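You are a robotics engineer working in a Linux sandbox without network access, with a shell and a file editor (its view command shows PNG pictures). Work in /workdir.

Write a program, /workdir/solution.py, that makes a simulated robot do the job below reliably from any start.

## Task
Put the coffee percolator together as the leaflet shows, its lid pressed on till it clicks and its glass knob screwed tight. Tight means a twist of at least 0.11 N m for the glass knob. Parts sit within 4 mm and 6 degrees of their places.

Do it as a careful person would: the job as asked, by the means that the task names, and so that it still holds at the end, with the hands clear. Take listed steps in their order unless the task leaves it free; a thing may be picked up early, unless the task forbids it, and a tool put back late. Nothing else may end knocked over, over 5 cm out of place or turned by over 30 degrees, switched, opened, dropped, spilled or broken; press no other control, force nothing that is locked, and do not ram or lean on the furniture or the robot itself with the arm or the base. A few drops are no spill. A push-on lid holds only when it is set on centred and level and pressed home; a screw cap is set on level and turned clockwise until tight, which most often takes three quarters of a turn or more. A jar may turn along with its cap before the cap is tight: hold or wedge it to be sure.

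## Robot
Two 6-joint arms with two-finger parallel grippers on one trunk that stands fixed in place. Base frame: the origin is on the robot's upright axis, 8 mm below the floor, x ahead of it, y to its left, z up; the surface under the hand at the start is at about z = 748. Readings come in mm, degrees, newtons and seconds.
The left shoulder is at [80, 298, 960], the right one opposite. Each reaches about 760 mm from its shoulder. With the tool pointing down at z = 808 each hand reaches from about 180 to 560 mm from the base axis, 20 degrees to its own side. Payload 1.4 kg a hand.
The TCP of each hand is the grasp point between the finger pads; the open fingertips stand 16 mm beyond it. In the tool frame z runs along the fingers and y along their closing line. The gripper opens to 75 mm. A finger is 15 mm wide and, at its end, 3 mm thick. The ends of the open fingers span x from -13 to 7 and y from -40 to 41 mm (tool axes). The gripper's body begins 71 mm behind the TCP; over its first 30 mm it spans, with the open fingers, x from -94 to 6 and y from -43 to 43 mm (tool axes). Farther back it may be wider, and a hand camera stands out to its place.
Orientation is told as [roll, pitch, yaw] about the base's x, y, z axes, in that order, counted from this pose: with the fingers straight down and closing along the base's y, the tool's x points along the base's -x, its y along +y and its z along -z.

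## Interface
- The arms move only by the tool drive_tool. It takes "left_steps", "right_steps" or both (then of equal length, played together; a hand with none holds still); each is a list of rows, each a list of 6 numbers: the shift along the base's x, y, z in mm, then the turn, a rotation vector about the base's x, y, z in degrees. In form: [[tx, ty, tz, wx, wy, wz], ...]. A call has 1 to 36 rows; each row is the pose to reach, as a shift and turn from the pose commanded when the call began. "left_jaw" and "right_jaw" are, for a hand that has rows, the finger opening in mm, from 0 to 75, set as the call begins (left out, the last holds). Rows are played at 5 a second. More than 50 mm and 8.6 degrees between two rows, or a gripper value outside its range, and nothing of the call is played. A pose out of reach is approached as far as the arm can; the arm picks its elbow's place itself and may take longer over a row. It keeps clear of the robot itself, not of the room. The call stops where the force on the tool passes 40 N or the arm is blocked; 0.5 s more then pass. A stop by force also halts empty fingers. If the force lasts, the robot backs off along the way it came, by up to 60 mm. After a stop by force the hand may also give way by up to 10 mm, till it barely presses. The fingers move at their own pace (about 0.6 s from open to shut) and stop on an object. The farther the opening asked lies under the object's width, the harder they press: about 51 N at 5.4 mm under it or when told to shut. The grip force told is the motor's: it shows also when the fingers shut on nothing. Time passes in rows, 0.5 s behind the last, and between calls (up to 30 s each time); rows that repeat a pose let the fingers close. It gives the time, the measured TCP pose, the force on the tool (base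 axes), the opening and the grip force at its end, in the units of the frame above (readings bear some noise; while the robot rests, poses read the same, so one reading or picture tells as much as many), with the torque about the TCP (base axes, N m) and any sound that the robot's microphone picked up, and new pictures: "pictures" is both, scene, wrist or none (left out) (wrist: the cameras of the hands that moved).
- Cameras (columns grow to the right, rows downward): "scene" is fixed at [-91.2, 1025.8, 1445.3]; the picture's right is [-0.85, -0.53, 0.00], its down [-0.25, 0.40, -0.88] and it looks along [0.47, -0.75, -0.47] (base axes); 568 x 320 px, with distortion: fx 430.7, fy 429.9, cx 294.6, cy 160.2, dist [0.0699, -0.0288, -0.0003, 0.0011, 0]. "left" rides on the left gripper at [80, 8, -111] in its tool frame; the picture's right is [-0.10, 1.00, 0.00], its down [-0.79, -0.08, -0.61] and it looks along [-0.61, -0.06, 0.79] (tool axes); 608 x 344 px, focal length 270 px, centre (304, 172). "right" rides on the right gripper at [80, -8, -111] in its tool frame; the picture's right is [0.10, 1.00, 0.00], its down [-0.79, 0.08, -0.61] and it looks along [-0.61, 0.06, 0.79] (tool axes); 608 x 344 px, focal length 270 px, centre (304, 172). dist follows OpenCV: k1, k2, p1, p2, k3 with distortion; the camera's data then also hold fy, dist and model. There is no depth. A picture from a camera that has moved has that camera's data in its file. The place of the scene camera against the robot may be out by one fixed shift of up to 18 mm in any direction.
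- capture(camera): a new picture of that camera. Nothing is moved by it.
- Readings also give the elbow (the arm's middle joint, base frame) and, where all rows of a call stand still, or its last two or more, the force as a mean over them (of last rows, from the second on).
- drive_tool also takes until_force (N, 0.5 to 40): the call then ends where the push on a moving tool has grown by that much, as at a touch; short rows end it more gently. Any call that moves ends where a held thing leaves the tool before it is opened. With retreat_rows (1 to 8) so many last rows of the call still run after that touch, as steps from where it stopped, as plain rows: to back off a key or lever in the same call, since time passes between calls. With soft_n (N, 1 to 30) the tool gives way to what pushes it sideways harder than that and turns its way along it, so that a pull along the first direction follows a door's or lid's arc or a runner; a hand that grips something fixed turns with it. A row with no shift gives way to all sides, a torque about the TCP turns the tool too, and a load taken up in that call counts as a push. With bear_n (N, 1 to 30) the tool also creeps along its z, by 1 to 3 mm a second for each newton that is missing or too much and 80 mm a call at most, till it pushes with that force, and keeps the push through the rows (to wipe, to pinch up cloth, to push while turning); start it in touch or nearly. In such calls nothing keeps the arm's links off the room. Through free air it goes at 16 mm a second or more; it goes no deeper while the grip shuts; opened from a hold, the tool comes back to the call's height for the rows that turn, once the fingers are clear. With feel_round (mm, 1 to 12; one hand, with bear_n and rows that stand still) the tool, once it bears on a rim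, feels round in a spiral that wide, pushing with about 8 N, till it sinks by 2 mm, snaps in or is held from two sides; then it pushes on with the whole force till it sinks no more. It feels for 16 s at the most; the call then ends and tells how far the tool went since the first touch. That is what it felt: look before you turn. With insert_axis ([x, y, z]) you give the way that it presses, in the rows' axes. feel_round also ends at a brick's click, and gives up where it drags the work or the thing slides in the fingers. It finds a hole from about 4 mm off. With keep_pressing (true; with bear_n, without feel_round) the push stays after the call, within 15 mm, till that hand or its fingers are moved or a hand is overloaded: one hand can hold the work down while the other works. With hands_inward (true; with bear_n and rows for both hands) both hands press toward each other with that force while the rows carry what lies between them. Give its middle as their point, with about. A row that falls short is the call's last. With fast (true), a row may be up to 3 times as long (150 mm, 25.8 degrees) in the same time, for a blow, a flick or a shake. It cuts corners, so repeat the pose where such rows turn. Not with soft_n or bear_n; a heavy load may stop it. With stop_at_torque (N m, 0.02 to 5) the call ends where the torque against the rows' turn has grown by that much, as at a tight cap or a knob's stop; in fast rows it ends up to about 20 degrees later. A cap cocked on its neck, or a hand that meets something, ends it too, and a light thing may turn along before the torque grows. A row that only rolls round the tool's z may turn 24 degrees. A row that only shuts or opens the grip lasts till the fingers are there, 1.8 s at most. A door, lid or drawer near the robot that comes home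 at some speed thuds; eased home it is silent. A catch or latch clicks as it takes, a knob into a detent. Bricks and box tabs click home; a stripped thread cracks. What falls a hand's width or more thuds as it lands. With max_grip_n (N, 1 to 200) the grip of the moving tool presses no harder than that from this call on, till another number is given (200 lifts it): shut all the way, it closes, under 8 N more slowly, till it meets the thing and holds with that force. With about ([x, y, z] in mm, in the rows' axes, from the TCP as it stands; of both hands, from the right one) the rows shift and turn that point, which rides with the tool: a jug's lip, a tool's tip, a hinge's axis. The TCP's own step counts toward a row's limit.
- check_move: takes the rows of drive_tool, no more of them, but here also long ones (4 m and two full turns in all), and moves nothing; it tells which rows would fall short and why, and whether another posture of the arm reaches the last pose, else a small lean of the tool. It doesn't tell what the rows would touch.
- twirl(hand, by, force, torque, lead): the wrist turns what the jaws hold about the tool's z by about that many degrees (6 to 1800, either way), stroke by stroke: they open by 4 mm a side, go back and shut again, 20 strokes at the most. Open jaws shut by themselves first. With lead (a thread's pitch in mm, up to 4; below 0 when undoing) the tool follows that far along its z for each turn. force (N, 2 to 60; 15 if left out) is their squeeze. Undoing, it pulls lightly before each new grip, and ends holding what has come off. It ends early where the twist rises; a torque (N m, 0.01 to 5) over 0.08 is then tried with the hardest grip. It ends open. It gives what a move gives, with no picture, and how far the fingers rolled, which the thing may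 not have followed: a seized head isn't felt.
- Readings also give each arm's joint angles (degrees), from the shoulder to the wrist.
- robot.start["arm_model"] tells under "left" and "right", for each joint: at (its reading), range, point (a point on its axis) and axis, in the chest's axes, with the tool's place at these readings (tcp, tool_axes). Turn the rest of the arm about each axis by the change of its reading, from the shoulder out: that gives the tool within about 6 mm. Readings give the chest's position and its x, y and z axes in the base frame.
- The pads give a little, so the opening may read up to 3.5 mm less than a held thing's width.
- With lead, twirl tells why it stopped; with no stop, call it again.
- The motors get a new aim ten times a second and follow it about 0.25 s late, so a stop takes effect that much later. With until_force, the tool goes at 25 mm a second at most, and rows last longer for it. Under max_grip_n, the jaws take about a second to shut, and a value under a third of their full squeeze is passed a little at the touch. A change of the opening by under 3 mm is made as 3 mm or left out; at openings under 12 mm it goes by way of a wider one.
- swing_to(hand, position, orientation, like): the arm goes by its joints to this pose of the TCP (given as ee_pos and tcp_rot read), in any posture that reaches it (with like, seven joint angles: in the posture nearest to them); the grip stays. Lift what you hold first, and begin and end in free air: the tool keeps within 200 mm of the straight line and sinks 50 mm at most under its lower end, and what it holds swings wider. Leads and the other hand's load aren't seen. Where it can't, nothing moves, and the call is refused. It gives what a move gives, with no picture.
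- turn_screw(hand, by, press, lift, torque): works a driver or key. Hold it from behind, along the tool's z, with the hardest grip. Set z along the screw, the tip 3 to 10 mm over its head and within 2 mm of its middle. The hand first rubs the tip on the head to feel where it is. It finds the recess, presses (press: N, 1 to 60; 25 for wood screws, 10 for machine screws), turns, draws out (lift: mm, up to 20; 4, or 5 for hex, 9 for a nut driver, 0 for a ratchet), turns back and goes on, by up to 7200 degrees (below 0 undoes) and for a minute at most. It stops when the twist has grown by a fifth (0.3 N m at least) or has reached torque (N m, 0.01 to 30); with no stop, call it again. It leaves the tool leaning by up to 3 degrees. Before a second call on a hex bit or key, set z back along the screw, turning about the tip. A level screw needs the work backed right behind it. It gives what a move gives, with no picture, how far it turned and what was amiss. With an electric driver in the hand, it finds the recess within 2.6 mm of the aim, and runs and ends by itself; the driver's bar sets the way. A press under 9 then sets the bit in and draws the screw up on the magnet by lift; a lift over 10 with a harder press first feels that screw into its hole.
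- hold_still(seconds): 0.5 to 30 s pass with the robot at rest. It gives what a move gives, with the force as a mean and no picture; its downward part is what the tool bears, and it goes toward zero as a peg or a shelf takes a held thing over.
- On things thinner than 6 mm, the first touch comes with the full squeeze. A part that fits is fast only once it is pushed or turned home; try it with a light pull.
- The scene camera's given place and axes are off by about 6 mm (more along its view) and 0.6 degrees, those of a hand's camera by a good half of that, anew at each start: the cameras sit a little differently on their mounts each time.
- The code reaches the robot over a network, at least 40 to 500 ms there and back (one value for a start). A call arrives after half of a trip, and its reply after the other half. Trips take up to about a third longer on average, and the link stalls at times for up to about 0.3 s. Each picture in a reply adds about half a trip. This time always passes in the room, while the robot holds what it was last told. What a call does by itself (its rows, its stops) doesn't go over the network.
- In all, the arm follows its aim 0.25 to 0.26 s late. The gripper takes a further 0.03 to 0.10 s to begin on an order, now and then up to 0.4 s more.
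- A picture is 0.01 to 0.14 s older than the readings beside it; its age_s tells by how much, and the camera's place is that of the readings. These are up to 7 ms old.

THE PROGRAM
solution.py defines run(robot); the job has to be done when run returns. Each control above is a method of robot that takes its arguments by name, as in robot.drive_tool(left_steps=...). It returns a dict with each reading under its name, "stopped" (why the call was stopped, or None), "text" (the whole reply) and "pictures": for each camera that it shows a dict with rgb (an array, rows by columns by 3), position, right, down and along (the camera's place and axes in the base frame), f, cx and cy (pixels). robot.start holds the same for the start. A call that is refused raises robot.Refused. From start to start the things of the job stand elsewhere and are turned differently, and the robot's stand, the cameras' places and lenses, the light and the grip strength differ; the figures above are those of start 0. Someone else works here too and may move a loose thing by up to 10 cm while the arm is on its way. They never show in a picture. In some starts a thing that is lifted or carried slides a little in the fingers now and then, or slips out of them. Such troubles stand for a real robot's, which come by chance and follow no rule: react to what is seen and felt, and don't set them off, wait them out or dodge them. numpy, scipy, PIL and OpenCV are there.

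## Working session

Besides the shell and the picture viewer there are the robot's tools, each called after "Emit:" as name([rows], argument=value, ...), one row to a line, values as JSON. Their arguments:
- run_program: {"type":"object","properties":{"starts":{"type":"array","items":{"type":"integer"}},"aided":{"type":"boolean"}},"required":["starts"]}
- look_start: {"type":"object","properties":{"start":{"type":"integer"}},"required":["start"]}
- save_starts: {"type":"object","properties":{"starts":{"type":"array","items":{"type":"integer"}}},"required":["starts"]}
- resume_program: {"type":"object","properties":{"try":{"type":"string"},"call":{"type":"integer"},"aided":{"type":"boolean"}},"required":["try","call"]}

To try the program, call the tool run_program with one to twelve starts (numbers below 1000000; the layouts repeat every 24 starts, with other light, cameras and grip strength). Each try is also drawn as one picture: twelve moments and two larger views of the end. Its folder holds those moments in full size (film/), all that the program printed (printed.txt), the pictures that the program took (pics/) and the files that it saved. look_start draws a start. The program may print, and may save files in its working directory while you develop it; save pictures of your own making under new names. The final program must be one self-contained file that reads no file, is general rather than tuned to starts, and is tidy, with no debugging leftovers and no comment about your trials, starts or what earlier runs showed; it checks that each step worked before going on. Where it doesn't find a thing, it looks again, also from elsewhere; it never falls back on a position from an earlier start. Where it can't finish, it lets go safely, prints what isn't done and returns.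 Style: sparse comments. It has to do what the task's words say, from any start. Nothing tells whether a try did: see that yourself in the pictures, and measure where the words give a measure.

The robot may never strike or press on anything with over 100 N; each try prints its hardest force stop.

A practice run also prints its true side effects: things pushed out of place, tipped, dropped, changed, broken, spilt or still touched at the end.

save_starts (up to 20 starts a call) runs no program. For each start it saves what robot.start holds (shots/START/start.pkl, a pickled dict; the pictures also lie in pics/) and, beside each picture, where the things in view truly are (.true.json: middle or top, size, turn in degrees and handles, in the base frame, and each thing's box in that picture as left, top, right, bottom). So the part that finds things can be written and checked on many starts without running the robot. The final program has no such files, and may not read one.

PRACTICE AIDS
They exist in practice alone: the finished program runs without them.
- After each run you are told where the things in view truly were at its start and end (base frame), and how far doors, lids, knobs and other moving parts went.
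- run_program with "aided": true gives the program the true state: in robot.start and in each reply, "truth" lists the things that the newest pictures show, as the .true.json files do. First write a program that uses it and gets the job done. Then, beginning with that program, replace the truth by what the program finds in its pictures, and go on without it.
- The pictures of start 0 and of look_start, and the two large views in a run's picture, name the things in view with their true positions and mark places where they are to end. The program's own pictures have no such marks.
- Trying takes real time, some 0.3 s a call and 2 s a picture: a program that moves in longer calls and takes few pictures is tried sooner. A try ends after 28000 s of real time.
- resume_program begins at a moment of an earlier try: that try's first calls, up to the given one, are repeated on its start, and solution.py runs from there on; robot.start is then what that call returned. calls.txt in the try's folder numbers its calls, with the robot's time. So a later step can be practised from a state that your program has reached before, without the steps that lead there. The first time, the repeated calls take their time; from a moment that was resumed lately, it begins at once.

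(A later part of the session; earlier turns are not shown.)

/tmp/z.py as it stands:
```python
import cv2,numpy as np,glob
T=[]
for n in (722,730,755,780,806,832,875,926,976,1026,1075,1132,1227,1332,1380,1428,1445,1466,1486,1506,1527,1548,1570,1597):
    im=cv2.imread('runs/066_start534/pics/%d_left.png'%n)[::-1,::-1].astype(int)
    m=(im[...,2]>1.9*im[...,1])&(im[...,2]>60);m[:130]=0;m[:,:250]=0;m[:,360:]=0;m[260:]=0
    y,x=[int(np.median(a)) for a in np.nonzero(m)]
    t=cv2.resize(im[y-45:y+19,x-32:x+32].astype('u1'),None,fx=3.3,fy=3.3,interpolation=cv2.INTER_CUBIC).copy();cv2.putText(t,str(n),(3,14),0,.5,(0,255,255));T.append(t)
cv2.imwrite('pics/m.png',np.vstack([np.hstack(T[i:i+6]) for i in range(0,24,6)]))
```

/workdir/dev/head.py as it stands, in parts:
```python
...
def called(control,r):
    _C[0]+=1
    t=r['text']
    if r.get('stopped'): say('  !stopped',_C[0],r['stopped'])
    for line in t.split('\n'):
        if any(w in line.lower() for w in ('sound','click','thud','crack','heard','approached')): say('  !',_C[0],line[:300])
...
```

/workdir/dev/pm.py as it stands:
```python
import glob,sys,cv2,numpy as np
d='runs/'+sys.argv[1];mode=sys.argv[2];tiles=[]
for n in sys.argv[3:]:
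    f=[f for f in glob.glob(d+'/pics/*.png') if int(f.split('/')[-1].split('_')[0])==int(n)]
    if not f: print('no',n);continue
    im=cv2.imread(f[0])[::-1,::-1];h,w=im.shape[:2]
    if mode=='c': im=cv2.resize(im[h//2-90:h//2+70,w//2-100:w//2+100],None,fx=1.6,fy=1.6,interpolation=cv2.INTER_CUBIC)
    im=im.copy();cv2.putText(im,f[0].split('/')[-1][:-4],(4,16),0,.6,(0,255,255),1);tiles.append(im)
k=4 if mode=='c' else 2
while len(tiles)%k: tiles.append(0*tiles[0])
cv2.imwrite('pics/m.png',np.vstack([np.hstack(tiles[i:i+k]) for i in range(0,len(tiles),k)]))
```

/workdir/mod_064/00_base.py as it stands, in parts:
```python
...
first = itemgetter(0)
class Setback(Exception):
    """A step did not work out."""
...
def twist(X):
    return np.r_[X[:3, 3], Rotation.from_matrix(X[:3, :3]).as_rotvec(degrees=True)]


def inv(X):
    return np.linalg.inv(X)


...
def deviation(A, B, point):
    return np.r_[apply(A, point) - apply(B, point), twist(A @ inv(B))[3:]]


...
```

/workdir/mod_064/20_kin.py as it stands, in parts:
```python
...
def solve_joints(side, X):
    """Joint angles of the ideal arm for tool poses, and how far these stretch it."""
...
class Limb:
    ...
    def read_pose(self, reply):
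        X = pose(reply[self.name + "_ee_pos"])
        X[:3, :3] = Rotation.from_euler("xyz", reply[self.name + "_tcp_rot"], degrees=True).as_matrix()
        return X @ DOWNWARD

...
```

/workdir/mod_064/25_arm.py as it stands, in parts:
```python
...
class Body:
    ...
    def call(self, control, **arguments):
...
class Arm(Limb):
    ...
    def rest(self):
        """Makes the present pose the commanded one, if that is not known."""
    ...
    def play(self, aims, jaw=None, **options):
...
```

View /workdir/pics/m.png

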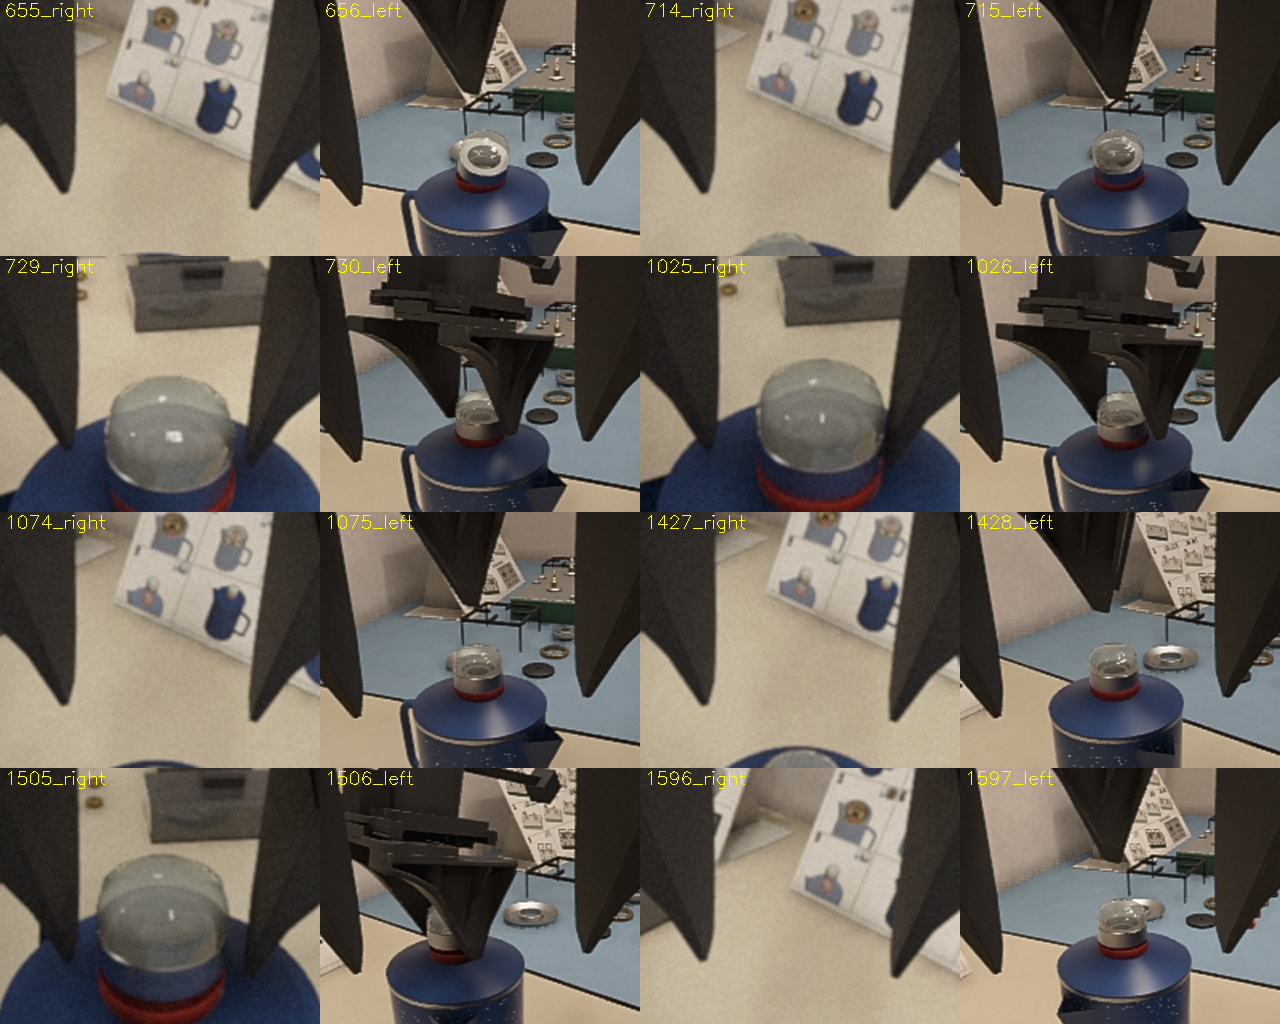

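```bash
cd /workdir && sed -i 's/m\[:130\]=0;m\[:,:250\]=0;m\[:,360:\]=0;m\[260:\]=0/m[:100]=0;m[:,:220]=0;m[:,390:]=0;m[280:]=0;m[190,300]=1/' /tmp/z.py && python3 /tmp/z.py
```

```text
(no output)
```

View /workdir/pics/m.png

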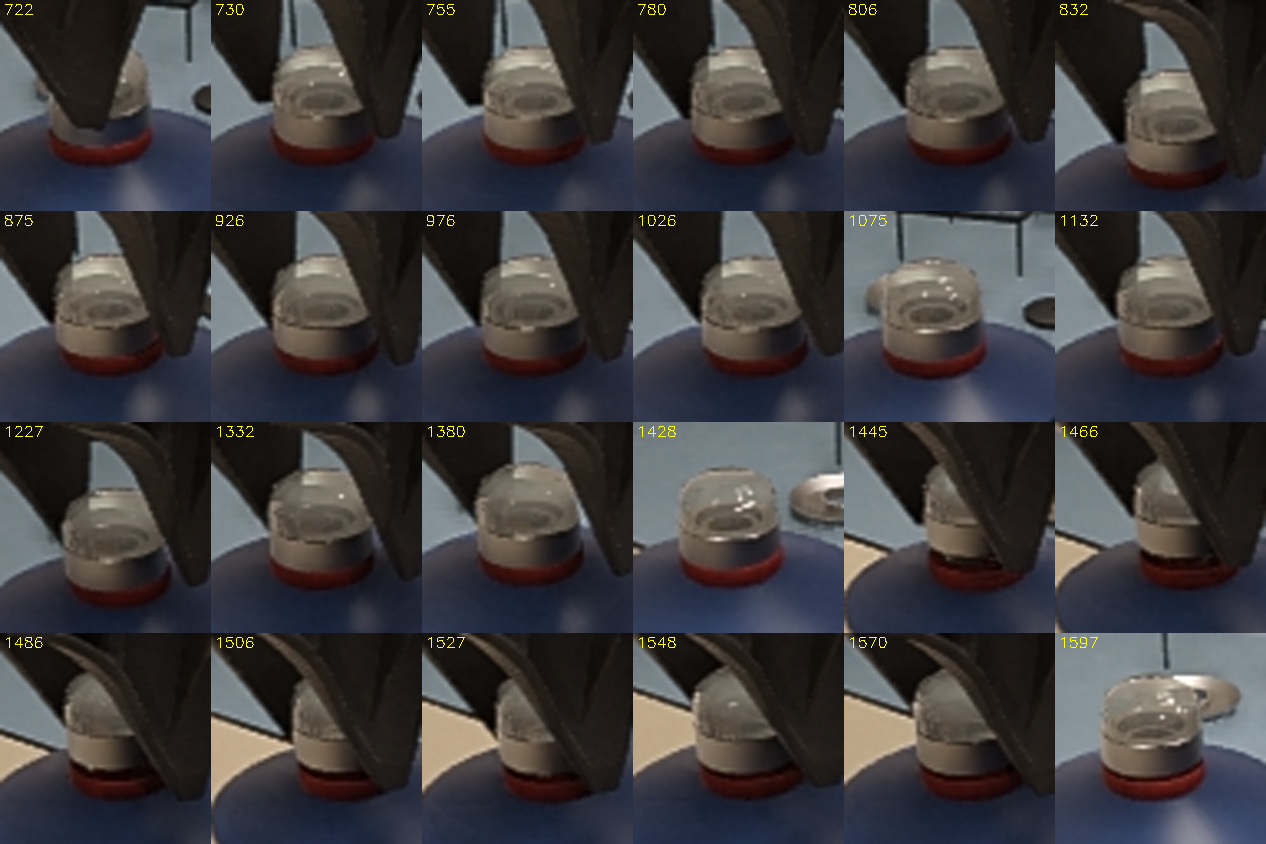

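```bash
cd /workdir; sed -n 140,153p runs/066_start534/calls.txt; grep -n swing runs/066_start534/calls.txt | head; cat > solution.py <<'E'
import numpy as np
def run(robot):
    s=robot.start
    print(s.get('stopped'), s['right_ee_pos'], s['right_tcp_rot'], s['right_ft_force'])
    P=[]
    for d in ([0,0,40],[0,0,-30],[-30,0,0],[20,0,0],[0,-30,0],[0,20,0]):
        r=robot.drive_tool(right_steps=[d+[0,0,0]]*3+[[x/2 for x in d]+[0,0,0]]+[[0]*6]*3)
        P.append(r['right_ee_pos']+r['right_tcp_rot'])
    print(np.mean(P,0).round(2))
E
```

```text
140 230.4 s drive_tool
141 231.5 s drive_tool
142 231.8 s capture
143 233.8 s drive_tool
144 235.7 s drive_tool
145 238.7 s drive_tool
146 240.5 s drive_tool
147 241.3 s swing_to
148 242.1 s drive_tool
149 243.5 s drive_tool
150 246.7 s drive_tool
151 248.5 s drive_tool
152 248.6 s capture
153 251.3 s drive_tool
1:1 0.8 s swing_to
3:3 3.8 s swing_to
147:147 241.3 s swing_to
```

Emit:
resume_program(try="066_start534", call=145)

```text
start 534: the program ran to its end; ended at 251 s after 6 calls; force stops 0; side effects: perk basket is still touched; picture: runs/068_start534/film.png
truly, at the start (base frame, mm): percolator pot middle [573.0, -56.0, 817.0], turned -19.0 degrees; pump stem middle [678.0, 258.0, 821.0], turned -94.0 degrees; stem spring middle [421.0, 62.0, 752.0], turned -62.0 degrees; coffee basket middle [517.0, 212.0, 762.0], turned -161.0 degrees; mesh filter middle [378.0, 289.0, 759.0], turned 158.0 degrees; spreader plate middle [579.0, -211.0, 749.0], turned -87.0 degrees; seal ring middle [548.0, 88.0, 746.0], turned 54.0 degrees; percolator lid middle [388.0, -205.0, 761.0], turned 4.0 degrees; glass knob middle [316.0, 11.0, 758.0], turned -161.0 degrees; rubber grommet middle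 [400.0, -476.0, 749.0], turned -90.0 degrees; cover thumb nut middle [382.0, 442.0, 748.0], turned -90.0 degrees; cover thumb nut middle [383.0, 517.0, 748.0], turned -90.0 degrees; rubber grommet middle [400.0, -528.0, 749.0], turned -90.0 degrees; burner thumb nut middle [400.0, -585.0, 748.0], turned -90.0 degrees; large burner cap middle [486.0, -466.0, 746.0], turned -90.0 degrees; large flame ring middle [480.0, -555.0, 747.0], turned -90.0 degrees
truly, at the end (base frame, mm): percolator pot middle [439.0, -86.0, 817.0], turned -13.0 degrees; pump stem middle [426.0, -83.0, 825.0], turned -137.0 degrees; stem spring middle [426.0, -83.0, 822.0], turned -67.0 degrees; coffee basket middle [513.0, 213.0, 774.0], turned -161.0 degrees; mesh filter middle [378.0, 289.0, 759.0], turned 158.0 degrees; spreader plate middle [579.0, -211.0, 749.0], turned -87.0 degrees; seal ring middle [548.0, 88.0, 746.0], turned 54.0 degrees; percolator lid middle [388.0, -205.0, 761.0], turned 4.0 degrees; glass knob middle [316.0, 11.0, 758.0], turned -161.0 degrees; panel cover middle [557.0, 386.0, 774.0], turned 0.0 degrees; cover thumb nut middle [382.0, 442.0, 748.0], turned -90.0 degrees; rubber grommet middle [400.0, -476.0, 749.0], turned -90.0 degrees; cover thumb nut middle [383.0, 517.0, 748.0], turned -90.0 degrees; rubber grommet middle [400.0, -528.0, 749.0], turned -90.0 degrees; large burner cap middle [486.0, -466.0, 746.0], turned -90.0 degrees; burner thumb nut middle [400.0, -585.0, 748.0], turned -90.0 degrees
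None [274.4, -349.3, 998.8] [-0.8, -8.1, -13.7] [0.0, 0.4, 0.1]
[ 2.7610e+02 -3.4813e+02  9.9852e+02 -6.8000e-01 -7.6200e+00 -1.3780e+01]
```

Emit:
resume_program(try="066_start534", call=147)

```text
start 534: the program ran to its end; ended at 253 s after 6 calls; force stops 0; side effects: none; picture: runs/069_start534/film.png
truly, at the start (base frame, mm): percolator pot middle [573.0, -56.0, 817.0], turned -19.0 degrees; pump stem middle [678.0, 258.0, 821.0], turned -94.0 degrees; stem spring middle [421.0, 62.0, 752.0], turned -62.0 degrees; coffee basket middle [517.0, 212.0, 762.0], turned -161.0 degrees; mesh filter middle [378.0, 289.0, 759.0], turned 158.0 degrees; spreader plate middle [579.0, -211.0, 749.0], turned -87.0 degrees; seal ring middle [548.0, 88.0, 746.0], turned 54.0 degrees; percolator lid middle [388.0, -205.0, 761.0], turned 4.0 degrees; glass knob middle [316.0, 11.0, 758.0], turned -161.0 degrees; rubber grommet middle [400.0, -476.0, 749.0], turned -90.0 degrees; cover thumb nut middle [382.0, 442.0, 748.0], turned -90.0 degrees; cover thumb nut middle [383.0, 517.0, 748.0], turned -90.0 degrees; rubber grommet middle [400.0, -528.0, 749.0], turned -90.0 degrees; burner thumb nut middle [400.0, -585.0, 748.0], turned -90.0 degrees; large burner cap middle [486.0, -466.0, 746.0], turned -90.0 degrees; large flame ring middle [480.0, -555.0, 747.0], turned -90.0 degrees
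truly, at the end (base frame, mm): percolator pot middle [439.0, -86.0, 817.0], turned -13.0 degrees; pump stem middle [426.0, -83.0, 825.0], turned -137.0 degrees; coffee basket middle [534.0, 209.0, 762.0], turned -170.0 degrees; mesh filter middle [378.0, 289.0, 759.0], turned 158.0 degrees; spreader plate middle [579.0, -211.0, 749.0], turned -87.0 degrees; seal ring middle [548.0, 88.0, 746.0], turned 54.0 degrees; percolator lid middle [388.0, -205.0, 761.0], turned 4.0 degrees; glass knob middle [316.0, 11.0, 758.0], turned -161.0 degrees; panel cover middle [557.0, 386.0, 774.0], turned 0.0 degrees; rubber grommet middle [400.0, -476.0, 749.0], turned -90.0 degrees; cover thumb nut middle [382.0, 442.0, 748.0], turned -90.0 degrees; rubber grommet middle [400.0, -528.0, 749.0], turned -90.0 degrees; large burner cap middle [486.0, -466.0, 746.0], turned -90.0 degrees; burner thumb nut middle [400.0, -585.0, 748.0], turned -90.0 degrees; cover thumb nut middle [383.0, 517.0, 748.0], turned -90.0 degrees; large flame ring middle [480.0, -555.0, 747.0], turned -90.0 degrees
None [274.3, -349.7, 998.8] [-0.9, -8.1, -13.7] [0.4, 0.4, 0.4]
[ 2.7463e+02 -3.4978e+02  9.9823e+02 -9.0000e-01 -7.5700e+00 -1.3670e+01]
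```

Emit:
resume_program(try="066_start534", call=484)

```text
start 534: the program ran to its end; ended at 691 s after 6 calls; force stops 0; side effects: perk knob is still touched; picture: runs/070_start534/film.png
truly, at the start (base frame, mm): percolator pot middle [573.0, -56.0, 817.0], turned -19.0 degrees; pump stem middle [678.0, 258.0, 821.0], turned -94.0 degrees; stem spring middle [421.0, 62.0, 752.0], turned -62.0 degrees; coffee basket middle [517.0, 212.0, 762.0], turned -161.0 degrees; mesh filter middle [378.0, 289.0, 759.0], turned 158.0 degrees; spreader plate middle [579.0, -211.0, 749.0], turned -87.0 degrees; seal ring middle [548.0, 88.0, 746.0], turned 54.0 degrees; percolator lid middle [388.0, -205.0, 761.0], turned 4.0 degrees; glass knob middle [316.0, 11.0, 758.0], turned -161.0 degrees; rubber grommet middle [400.0, -476.0, 749.0], turned -90.0 degrees; cover thumb nut middle [382.0, 442.0, 748.0], turned -90.0 degrees; cover thumb nut middle [383.0, 517.0, 748.0], turned -90.0 degrees; rubber grommet middle [400.0, -528.0, 749.0], turned -90.0 degrees; burner thumb nut middle [400.0, -585.0, 748.0], turned -90.0 degrees; large burner cap middle [486.0, -466.0, 746.0], turned -90.0 degrees; large flame ring middle [480.0, -555.0, 747.0], turned -90.0 degrees
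truly, at the end (base frame, mm): percolator pot middle [439.0, -86.0, 817.0], turned -13.0 degrees; mesh filter middle [401.0, 288.0, 759.0], turned 170.0 degrees; seal ring middle [548.0, 88.0, 746.0], turned 54.0 degrees; percolator lid middle [427.0, -83.0, 905.0], turned 36.0 degrees; glass knob middle [426.0, -79.0, 965.0], turned -159.0 degrees; cover thumb nut middle [382.0, 442.0, 748.0], turned -90.0 degrees; cover thumb nut middle [383.0, 517.0, 748.0], turned -90.0 degrees; panel cover middle [557.0, 386.0, 774.0], turned 0.0 degrees; fuse panel middle [554.0, 606.0, 793.0], turned -90.0 degrees; spares holder middle [389.0, 717.0, 752.0], turned -90.0 degrees
None [424.1, -83.3, 973.3] [-0.5, -15.2, 28.0] [2.1, 1.3, 1.4]
[ 4.2175e+02 -8.5920e+01  9.7022e+02 -5.8000e-01 -1.4600e+01  2.8200e+01]
```

```bash
cd /workdir && cat > /tmp/e.py <<'E'
from dev.ed import sub
sub('25','''    """The robot, with its newest readings."""
''','''    """The robot, with its newest readings and those commanded poses that are known. A stop changes both of them."""
''')
sub('25','''        self.heard = ""

''','''        self.heard, self.commanded = "", {}

''')
sub('25','''        called(control, reply)  # DEV
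''','''        if reply.get("stopped"):
            self.commanded.clear()
        called(control, reply)  # DEV
''')
sub('25','''        self.aim, self.adrift = self.read_pose(body.reply), True
''','')
sub('25','''    def rest(self):
        """Makes the present pose the commanded one, if that is not known."""
        if self.adrift:
            reply = self.body.reply
            self.aim = self.read_pose(reply)
            with suppress(Setback):
                self.body.call("swing_to", hand=self.name, position=reply[self.name + "_ee_pos"],
                               orientation=reply[self.name + "_tcp_rot"], like=reply[self.name + "_joint angles"])
                self.adrift = False
''','''    def commanded_pose(self):
        """Where this is not known, the present pose is commanded first."""
        reply, commanded = self.body.reply, self.body.commanded
        if self.name not in commanded:
            with suppress(Setback):
                self.body.call("swing_to", hand=self.name, position=reply[self.name + "_ee_pos"],
                               orientation=reply[self.name + "_tcp_rot"], like=reply[self.name + "_joint angles"])
                commanded[self.name] = self.read_pose(reply)
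        return commanded.get(self.name, self.read_pose(reply))
''')
sub('25','''            self.rest()
            poses =''','''            start = self.commanded_pose()
            poses =''')
sub('25','''            rows = [[*(X[:3, 3] - self.aim[:3, 3]), *twist(X @ inv(self.aim))[3:]] for X in poses]
            unsure, self.adrift = self.adrift, True
''','''            rows = [[*(X[:3, 3] - start[:3, 3]), *twist(X @ inv(start))[3:]] for X in poses]
            known = self.body.commanded.pop(self.name, None) is not None
''')
sub('25','''            self.aim, self.adrift = poses[-1], unsure or bool(reply["stopped"]) or "approached as far" in reply["text"]
            if reply["stopped"]:
                raise Setback(reply["stopped"])
''','''            if reply["stopped"]:
                raise Setback(reply["stopped"])
            if known and "approached as far" not in reply["text"]:
                self.body.commanded[self.name] = poses[-1]
''')
sub('25','''            self.adrift = True
''','''            self.body.commanded.pop(self.name, None)
''')
sub('25','and not self.adrift:','and self.name in self.body.commanded:')
sub('25','''        self.rest()
        self.play([solve_joints(self.side, self.aim)[0]]''','''        self.play([solve_joints(self.side, self.commanded_pose())[0]]''')
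sub('25','''        for _ in range(12):
            q, error = self.q, deviation(goal, self.tool, point) / allowed
            if abs(error).max() < 1 or''','''        for tap in range(16):
            q, error = self.q, deviation(goal, self.tool, point) / allowed
            if abs(error).max() < max(1, tap / 7) or''')
E
python3 -c "exec(open('/tmp/e.py').read())"; sed -i '/^Arm.adrift=False/d' dev/head.py; grep -n "adrift\|\.aim\b\|\.rest()" mod/* dev/head.py dev/sim.py dev/lay.py; python3 dev/pm.py 066_start528 f 482 486 477 472 503 505 535 537
```

```text
(no output)
```

View /workdir/pics/m.png

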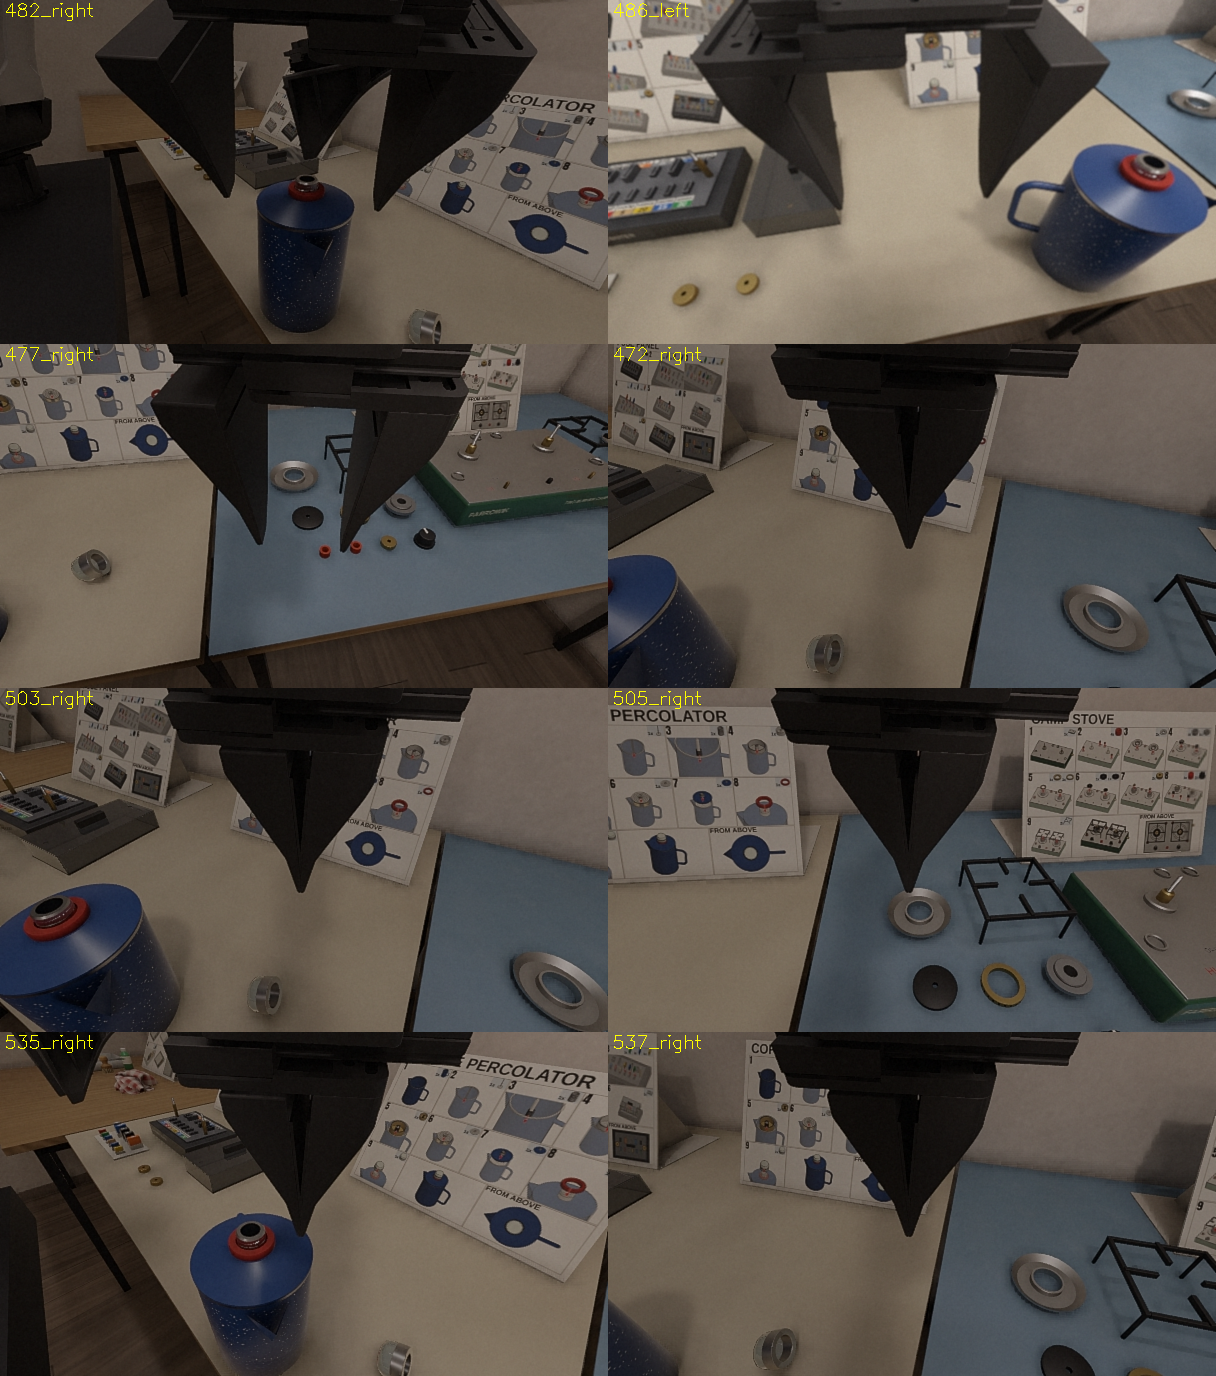

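```bash
cd /workdir && ls && wc -l mod/* && cat mod/70_assemble.py
```

```text
L
__pycache__
a.txt
b.txt
bias.pkl
build.sh
cal1.py
cal2.py
cal3.py
cal4.py
cal5.py
dev
ds
final.sh
final_044.py
final_051.py
final_052.py
final_055.py
final_064.py
fing.py
geo.py
held.pkl
kin.py
mod
mod_029
mod_031
mod_039
mod_040
mod_043
mod_044
mod_049
mod_050
mod_052
mod_055
mod_064
mont.py
mount.pkl
pics
plot.py
res.pkl
runs
shots
show.py
solution.py
springs.pkl
src
start0
t.py
tab.py
   111 mod/00_base.py
   147 mod/10_shapes.py
   132 mod/20_kin.py
   159 mod/25_arm.py
   394 mod/30_see.py
   169 mod/40_scene.py
   334 mod/50_plan.py
   335 mod/60_job.py
   366 mod/70_assemble.py
  2147 total
# ---------------------------------------------------------------- putting it together

LID_LEAN = 5.0
TIGHT = 0.18
TRIAL_SHIFTS = np.array([(0, 0), (0, 0), (1, 0), (-1, 0), (0, 1), (0, -1), (2, 0), (-2, 0), (0, 2), (0, -2)])


class Assembler(Worker):
    def __init__(self, robot):
        super().__init__(robot)
        self.done, self.fetched = [], set()
        self.axis = np.zeros(3)
        self.clicked = self.tight = False
        self.torques = []

    @property
    def pot_foot(self):
        return self.scene.things[POT].foot

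    def watch(self, arm, *poses):
        """Posts the other hand where it sees the pot from the side while this one works through the poses."""
        helper, busy = self.other(arm), space_taken(arm, self.bulk(arm, 60), *poses)
        pitch = 40 if self.hold and self.hold.shape is SPRING else 27
        post = lookout(self.scene, helper, self.pot_foot + POT_HEIGHT * UP, busy, bearing(self.pot_foot - arm.root), pitch)
        self.travel(helper, post, 75, right_of_way=False)

    def see_pot(self, arm, cover=()):
        """Pictures from both hands, brought into line by the pot, and the pot where this arm's readings put it."""
        views, pots = [self.look(arm), self.look(self.other(arm))], []
        for view in views:
            pot = Thing(CLOSED_POT if LID in self.done else POT, pose(self.pot_foot), (3, 3, 2, 0.4, 0.4, 1), False, POT_HEIGHT)
            if view.arm is not arm or len(view.outline(pot, cover)[0]) > 90:
                seek([view], pot, cover)
                if quality(fit([view], [pot], 0, cover, slack=0.01), pot) < 0.4:
                    show(view, [pot], 'nopot')  # DEV
                    raise Setback("the pot is not where it was")
                pots.append(pot)
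        views[0].station.slack = (0.01,) * 6
        views[1].shift(pots[0].top - pots[-1].top)
        self.scene.things[POT] = Thing(POT, pose((*(pots[0].top + pots[-1].top)[:2] / 2, self.scene.table)))
        return views, pots[0]

    def trace_spring(self, views, pot):
        hold = self.hold
        views[1].backdrop, hold.backdrop = hold.backdrop, hold.backdrop or views[1]
        held = hold.guess(hold.as_taken, 3, 3, 2)
        seek(views, held, [pot])
        report(self, 'held', views, pot, held, [])  # DEV
        return held

    def trace_edges(self, views, pot):
        hold = self.hold
        held, slid = hold.guess(hold.Z, 3, 3, 4), hold.guess(hold.Z, 6, 12, 12)
        held.expected = hold.arm.tool @ hold.as_taken
        seek(views, held, [pot])
        found = fit(views, [pot, held], 0)
        if quality(found, held) < 0.5:
            seek(views, slid, [pot])
            if quality(fit(views, [pot, slid], 0), slid) > quality(found, held) + 0.12:
                held, hold.as_taken = slid, inv(views[0].tool) @ slid.X
            found = fit(views, [pot, held], 0)
        report(self, 'held', views, pot, held, found)  # DEV
        return held if quality(found, held) > 0.35 else None

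    def see_held(self):
        """The pot and the held part, which may have slid in the fingers."""
        hold = self.hold
        views, pot = self.see_pot(hold.arm, [Thing(hold.shape, hold.arm.tool @ hold.Z)])
        held = (self.trace_spring if hold.shape is SPRING else self.trace_edges)(views, pot)
        if not hold.firm or held is None:
            raise Setback(f"the {hold.shape.name} has slipped")
        hold.Z = inv(views[0].tool) @ held.X
        return pot, held

    def see_seated(self, arm, shape, height=0):
        """The pot, the part in or on it, and the stem."""
        axis = self.axis * (HANDLING[shape].meets == STEM_TIP or shape is STEM)
        seat = pose(axis + max(height, HANDLING[shape].sits) * UP)
        views, pot = self.see_pot(arm, [Thing(shape, shifted(seat, self.pot_foot))])
        stem = Thing(STEM, pot.X @ pose(self.axis + HANDLING[STEM].sits * UP), (3, 3, 0.7, 0.2, 0.2, 1), False, STEM.height)
        below = [Thing(other, pot.X @ pose(self.axis + HANDLING[other].sits * UP)) for other in self.done[1:]]
        results, lean = [], 250 / shape.radius
        for rise, slack in ((0, (2, 2, 2, 1, 1, 1)), *((rise, (4, 4, 5, lean, lean, 1)) for rise in range(5, 45, 12))):
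            part = stem if shape is STEM else Thing(shape, shifted(pot.X @ seat, rise * UP), slack, False, shape.height / 2)
            others = [pot] if shape is STEM else [pot, stem, *below]
            seek(views, part, others)
            found = fit(views, [part], 0, others, slack=0.01)
            results.append((quality(found, part) * (apply(inv(pot.X), part.foot)[2] > HANDLING[shape].sits - 4.5), part))
            report(self, 'seat', views, pot, part, found)  # DEV
            if results[-1][0] > 0.6:
                break
        match, part = max(results, key=first)
        if match < 0.45:
            raise Setback(f"the {shape.name} is not to be seen in its place")
        if shape is FILTER:
            seek(views, stem, [pot, part, *below])
            found = fit(views, [stem], 0, [pot, part, *below], slack=0.01)
            report(self, 'stem', views, pot, stem, found)  # DEV
        elif shape in (BASKET, PLATE) and part.top[2] < stem.top[2]:
            stem.X = shifted(stem.X, (part.top - stem.top) * (1, 1, 0))
        self.axis = apply(inv(pot.X), stem.top) * (1, 1, 0)
        return pot, part, stem

    def look_in(self):
        """Brings the better placed hand over the pot, as upright as it can be, and returns its arm."""
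        foot = self.pot_foot
        arm = min(self.arms, key=lambda arm: max(norm((foot - arm.root)[:2]), 500) + norm(foot - arm.tool[:3, 3]) / 100)
        poses = pose(foot + (self.scene.crown_top + 35) * UP, (0, 0, bearing(foot - arm.root))) @ UPRIGHT_GRASPS
        X = poses[np.argmin(strain(arm, poses) + PITCHES / 2)]
        self.travel(arm, X)
        self.watch(arm, X, shifted(X, -70 * UP))
        arm.grip(60)
        return arm

    def straddle(self, arm, place, opening):
        X = grasp_pose(place, bearing(place - arm.root), tilt(arm.tool @ DOWNWARD))
        arm.grip(opening)
        arm.move(X, step=12)
        arm.nudge(X, FINGERTIP, (0.8, 0.8, 1.2, 1, 1, 6))

    def retake(self, arm, thing, height, lift):
        """Grips a part again that is in or on the pot."""
        handling, aside = HANDLING[thing.shape], direction(bearing(thing.foot - arm.root) + 90)
        self.straddle(arm, apply(thing.X, height * UP) + handling.wall * aside, handling.width + 16)
        return self.lift(arm, thing, arm.tool, height, lift * UP)

    def tamp_ring(self, arm, pot, ring):
        """Pushes a wedged ring down with the fingertips, as near to its high side as the neck allows."""
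        out = direction(bearing(pot.foot - arm.root))
        ahead = max(-out @ unit(ring.X[:3, 2] * (1, 1, 0)), -0.5)
        place = apply(pot.X, (HANDLING[RING].sits + RING.height + 24) * UP) + 18.5 * ahead * out
        self.straddle(arm, place, 34 * np.sqrt(1 - ahead ** 2))
        arm.move(shifted(arm.tool, -25 * UP), step=5, free=False)
        say(' tamp', ahead); [show(self.look(a), [], 'tamp') for a in self.arms]  # DEV

    def align(self, aim, gap=6.0, lean=0.0):
        """Holds the part's foot that far over a point of the pot, on the line along which the shoulder lowers it."""
        hold, arm = self.hold, self.hold.arm
        for _ in range(6):
            pot, held = self.see_held()
            rising = hold.rising
            goal = within_reach(arm, hold.tool_for(apply(pot.X, aim) + gap * rising, lean=lean), hold.foot, 8, 4)
            error, askew = apply(goal, hold.foot) - held.foot, twist(goal @ inv(arm.tool))[3:5]
            if norm(error - error[2] * rising) < 0.75 and abs(error[2]) < 2.5 and norm(askew) < 2:
                break
            if norm(error) > 12:
                arm.move(goal, step=10)
            arm.nudge(goal, hold.foot, (0.45, 0.45, 2, 1.2, 1.2, 8))
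        return pot, gap - error[2]

    def dip(self, depth):
        """Lowers the part by the shoulder alone, so that no other joint slips."""
        arm = self.hold.arm
        turn = -depth / arm.levers(arm.q, self.hold.foot)[2, 1]
        arm.follow(arm.q + np.outer((1 / 3, 2 / 3, 1), turn * (JOINTS == 1)), free=False)

    def engage(self, aim, depth):
        """Slips the held part over a tip in the pot, and makes sure that it went on by this depth."""
        hold = self.hold
        axes = direction(bearing(self.pot_foot - hold.arm.root) + np.array([0, 90]))
        for trial in aim + 1.3 * TRIAL_SHIFTS @ axes:
            gap = self.align(trial, 4 + depth / 2)[1]
            self.dip(gap + depth + 5)
            pot, held = self.see_held()
            offset = apply(inv(pot.X), held.foot) - trial
            if offset[2] < -depth and norm(offset[:2]) < 6:
                return pot
            self.dip(min(offset[2], 0) - 8)
        raise Setback(f"the {hold.shape.name} does not go on")

    def put_stem(self, hold):
        pot = self.see_held()[0]
        above, inside = (hold.tool_for(apply(pot.X, height * UP)) for height in (160, 9))
        hold.arm.move(above, inside, step=15)
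        self.stand_stem(self.see_pot(hold.arm)[1], np.zeros(3))

    def stand_stem(self, pot, aim):
        hold = self.hold
        hold.arm.nudge(hold.tool_for(pot.top + aim + (4 - POT_HEIGHT) * UP + 4 * hold.rising), hold.foot, (0.5, 0.5, 2, 1, 1, 8))
        self.dip(6)
        self.axis = np.zeros(3)

    def thread(self, hold):
        if hold.shape is FILTER:
            self.align(self.axis + STEM_TIP * UP)
            self.dip(12)
            pot = self.engage(self.axis + TUBE_TOP * UP, 3)
        else:
            pot = self.engage(self.axis + STEM_TIP * UP, 8 if hold.shape is SPRING else 3.5)
        self.fetched.add(hold.shape)
        hold.arm.move(hold.tool_for(apply(pot.X, self.axis + HANDLING[hold.shape].let_go * UP)), step=6, free=False)

    def ease_off(self, force):
        arm = self.hold.arm
        arm.play([arm.q + arm.lead_for(arm.q, FINGERTIP, -force * share * UP) for share in (0.6, 0.3, 0)])

    def put_lid(self, hold):
        """Dips the near side of the skirt in first, draws it against the wall, levels the lid and presses."""
        arm, out = hold.arm, direction(bearing(self.pot_foot - hold.arm.root))
        pot, gap = self.align(2.5 * out + POT_HEIGHT * UP, 10, LID_LEAN)
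        self.body.heard = ""
        self.dip(gap + 3)
        steps = [hold.tool_for(apply(pot.X, height * UP), lean=lean) for height, lean in ((146, 4), (142, 0))]
        arm.move(*steps, step=4, push=(hold.foot, -1.2 * out - 3 * UP))
        q, hold.taken_at = arm.q, arm.tool
        for force in (10, 16, 22, 28, 34):
            arm.play([q + arm.lead_for(q, FINGERTIP, -(force - less) * UP) for less in (4, 2, 0, 0)])
            say(' press', force, self.body.reply[arm.name + '_ft_force'], self.body.heard)  # DEV
            if "snap" in self.body.heard or "click" in self.body.heard:
                self.clicked = True
                break
        self.ease_off(force)

    def put_ring(self, hold):
        self.engage(HANDLING[hold.shape].meets * UP, 1.5)

    def put_knob(self, hold):
        self.dip(self.align(HANDLING[hold.shape].meets * UP, 5)[1] + 7)

    def put_in(self, hold):
        arm, handling = hold.arm, HANDLING[hold.shape]
        above, inside = (hold.tool_for(self.pot_foot + height * UP) for height in (self.scene.crown_top + 25, handling.let_go))
        self.travel(arm, above, then=[inside])
        self.watch(arm, above, inside)
        checkpoint(self, 'over pot')  # DEV
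        {STEM: self.put_stem, LID: self.put_lid, RING: self.put_ring, KNOB: self.put_knob}.get(hold.shape, self.thread)(hold)
        self.scene.crown_top = max(self.scene.crown_top, handling.let_go + hold.shape.height + 2)
        if hold.shape is KNOB:
            self.screw_tight(hold)
        else:
            self.let_go()

    def settle(self, shape):
        """Checks that the part sits in its place and the stem in the middle, and mends what doesn't."""
        if shape is SPRING:  # It lies too deep to be seen, but the basket's height tells that it is there.
            shape = STEM
        handling, aim = HANDLING[shape], np.zeros(3)
        for attempt in range(6):
            arm = self.look_in()
            pot, part, stem = self.see_seated(arm, shape)
            seat = inv(pot.X) @ part.X
            amiss = any(np.greater((seat[2, 3] - handling.sits, tilt(seat)), (3, 7) if shape in (RING, KNOB) else (5.5, 4)))
            if amiss and shape is RING and norm(seat[:2, 3]) < 7:
                self.tamp_ring(arm, pot, part)
            elif shape is KNOB and (amiss or not self.tight):
                self.screw_tight(self.retake(arm, part, handling.grips[0], 0))
            elif amiss or (shape is LID and not self.clicked):
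                self.put_in(self.retake(arm, part, handling.grips[0], 8))
            elif handling.sits < HANDLING[LID].sits and norm(self.axis) > (1.5 if shape is STEM else 2.3) + 0.15 * attempt:
                aim = (aim - 0.6 * self.axis) * (attempt > 0)
                self.retake(arm, stem, 144, 5)
                self.stand_stem(pot, aim)
                self.let_go()
            else:
                return
        raise Setback(f"the {shape.name} does not sit right")

    def twist_knob(self, angle, force=6):
        """Turns the held knob clockwise about its own axis while pressing on it. Returns the torque that is read."""
        hold, arm = self.hold, self.hold.arm
        axis = pose(apply(arm.tool, hold.foot))
        poses = [axis @ pose(turn=-turn * UP) @ inv(axis) @ arm.tool for turn in np.linspace(0, angle, 3 + angle // 5)]
        aims = arm.led(np.array([arm.q, *(q for X in poses[1:] if (q := arm.joints_for(X)) is not None)]))[0]
        aims = [arm.q, *aims, aims[-1], aims[-1]]
        arm.play([q + arm.lead_for(q, hold.foot, -min(force, 14 + 14 * row) * UP) for row, q in enumerate(aims)])
        say(' twist', angle, force, self.body.reply[arm.name + '_wrist_torque'], self.body.reply[arm.name + '_ft_force'])  # DEV
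        return arm.torque

    def tighten(self, enough):
        """Twists a little further, bearing down ever harder so that the pot doesn't turn along."""
        for force in (16, 22, 28):
            torque = self.twist_knob(6, force)
            self.ease_off(force)
            if torque > enough:
                return True
        return False

    def screw_tight(self, hold):
        """Turns the knob stroke by stroke, until it is felt to be tight in two grips running."""
        arm, self.tight = hold.arm, False
        hold.taken_at, foot = arm.tool, apply(arm.tool, hold.foot)
        turns = [turn for turn in range(45, -46, -15) if abs(turn) < 20 or strain(arm, hold.tool_for(foot, turn)) < 4]
        self.watch(arm, *(hold.tool_for(foot, turn) for turn in turns))
        pot, knob = self.see_held()
        now, torques, stiff, felt = 0, self.torques, False, 0
        for _ in range(1200 // (turns[0] - turns[-1])):
            height = apply(inv(pot.X), knob.foot)[2]
            for turn in [turn for turn in turns if turn < now and (height < HANDLING[KNOB].sits + 2.5 or turn in (0, turns[-1]))]:
                if not stiff:
                    torques.append(self.twist_knob(now - turn))
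                elif self.tighten(np.median(torques) + TIGHT):
                    felt += 1
                    break
                now, stiff, felt = turn, not stiff and torques[-1] > np.median(torques) + TIGHT / 2, 0
            self.let_go(17)
            if felt == 2:
                self.tight = True
                return
            foot = apply(arm.tool, hold.foot)
            turns = [turn for turn in turns if turn < 20 or arm.joints_for(hold.tool_for(foot, turn)) is not None]
            arm.move(*(hold.tool_for(foot, turn) for turn in turns[::-1] if turn > now or turn == turns[0]), step=100)
            now = turns[0]
            pot, knob, _ = self.see_seated(arm, KNOB, height)
            arm.nudge(hold.tool_for(knob.foot + 1.5 * UP, now), hold.foot, (1, 1, 1.5, 2, 2, 8))
            arm.grip(0, HANDLING[KNOB].force)
            self.hold = hold
        raise Setback("the knob does not get tight")

    def fit_part(self, shape, again):
        if shape in self.scene.things:
            if again and self.done:
                self.settle(self.done[-1])
            hold = self.fetch(shape)
            if shape is not SPRING:
                self.fetched.add(shape)
            self.put_in(hold)
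        elif self.hold:  # DEV
            self.put_in(self.hold)  # DEV
        if shape not in self.fetched:
            raise Setback(f"the {shape.name} was not found")
        checkpoint(self, 'settle')  # DEV
        self.settle(shape)

    def stand_pot(self):
        if not self.rearrange(POT, 12) and self.clear_way(POT, grasps(self.scene, POT, self.pot_foot)):
            self.rearrange(POT, 12)

    def assemble(self):
        for shape in (POT, *PARTS):
            if shape in self.done or shape is POT and self.fetched: continue  # DEV
            for attempt, swing in enumerate((0, 0, -14, 12, -7)):
                try:
                    if attempt or not self.scene.things:
                        self.free_hands()
                        self.survey(set(SEARCH_ORDER) - set(self.done) - (self.fetched & {SPRING}), swing)
                    checkpoint(self, shape.name)  # DEV
                    if shape is POT:
                        self.stand_pot()
                    else:
                        self.fit_part(shape, attempt > 0)
                        self.done.append(shape)
                    break
                except (Setback, np.linalg.LinAlgError) as trouble:
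                    print(f"Setback: {trouble}")
                    say('SETBACK', trouble)  # DEV
            else:
                return

    def withdraw(self):
        for _ in range(2):
            with suppress(Setback):
                self.free_hands()
        for arm in self.far_hand_last():
            with suppress(Setback):
                if self.hold:
                    self.let_go()
                self.park(arm)


def run(robot):
    assembler = Assembler(robot)
    assembler.assemble()
    assembler.withdraw()
    missing = [shape.name for shape in PARTS if shape not in assembler.done]
    print("Not fitted: " + ", ".join(missing) if missing else "The percolator is assembled.")
    finish(assembler)  # DEV
```

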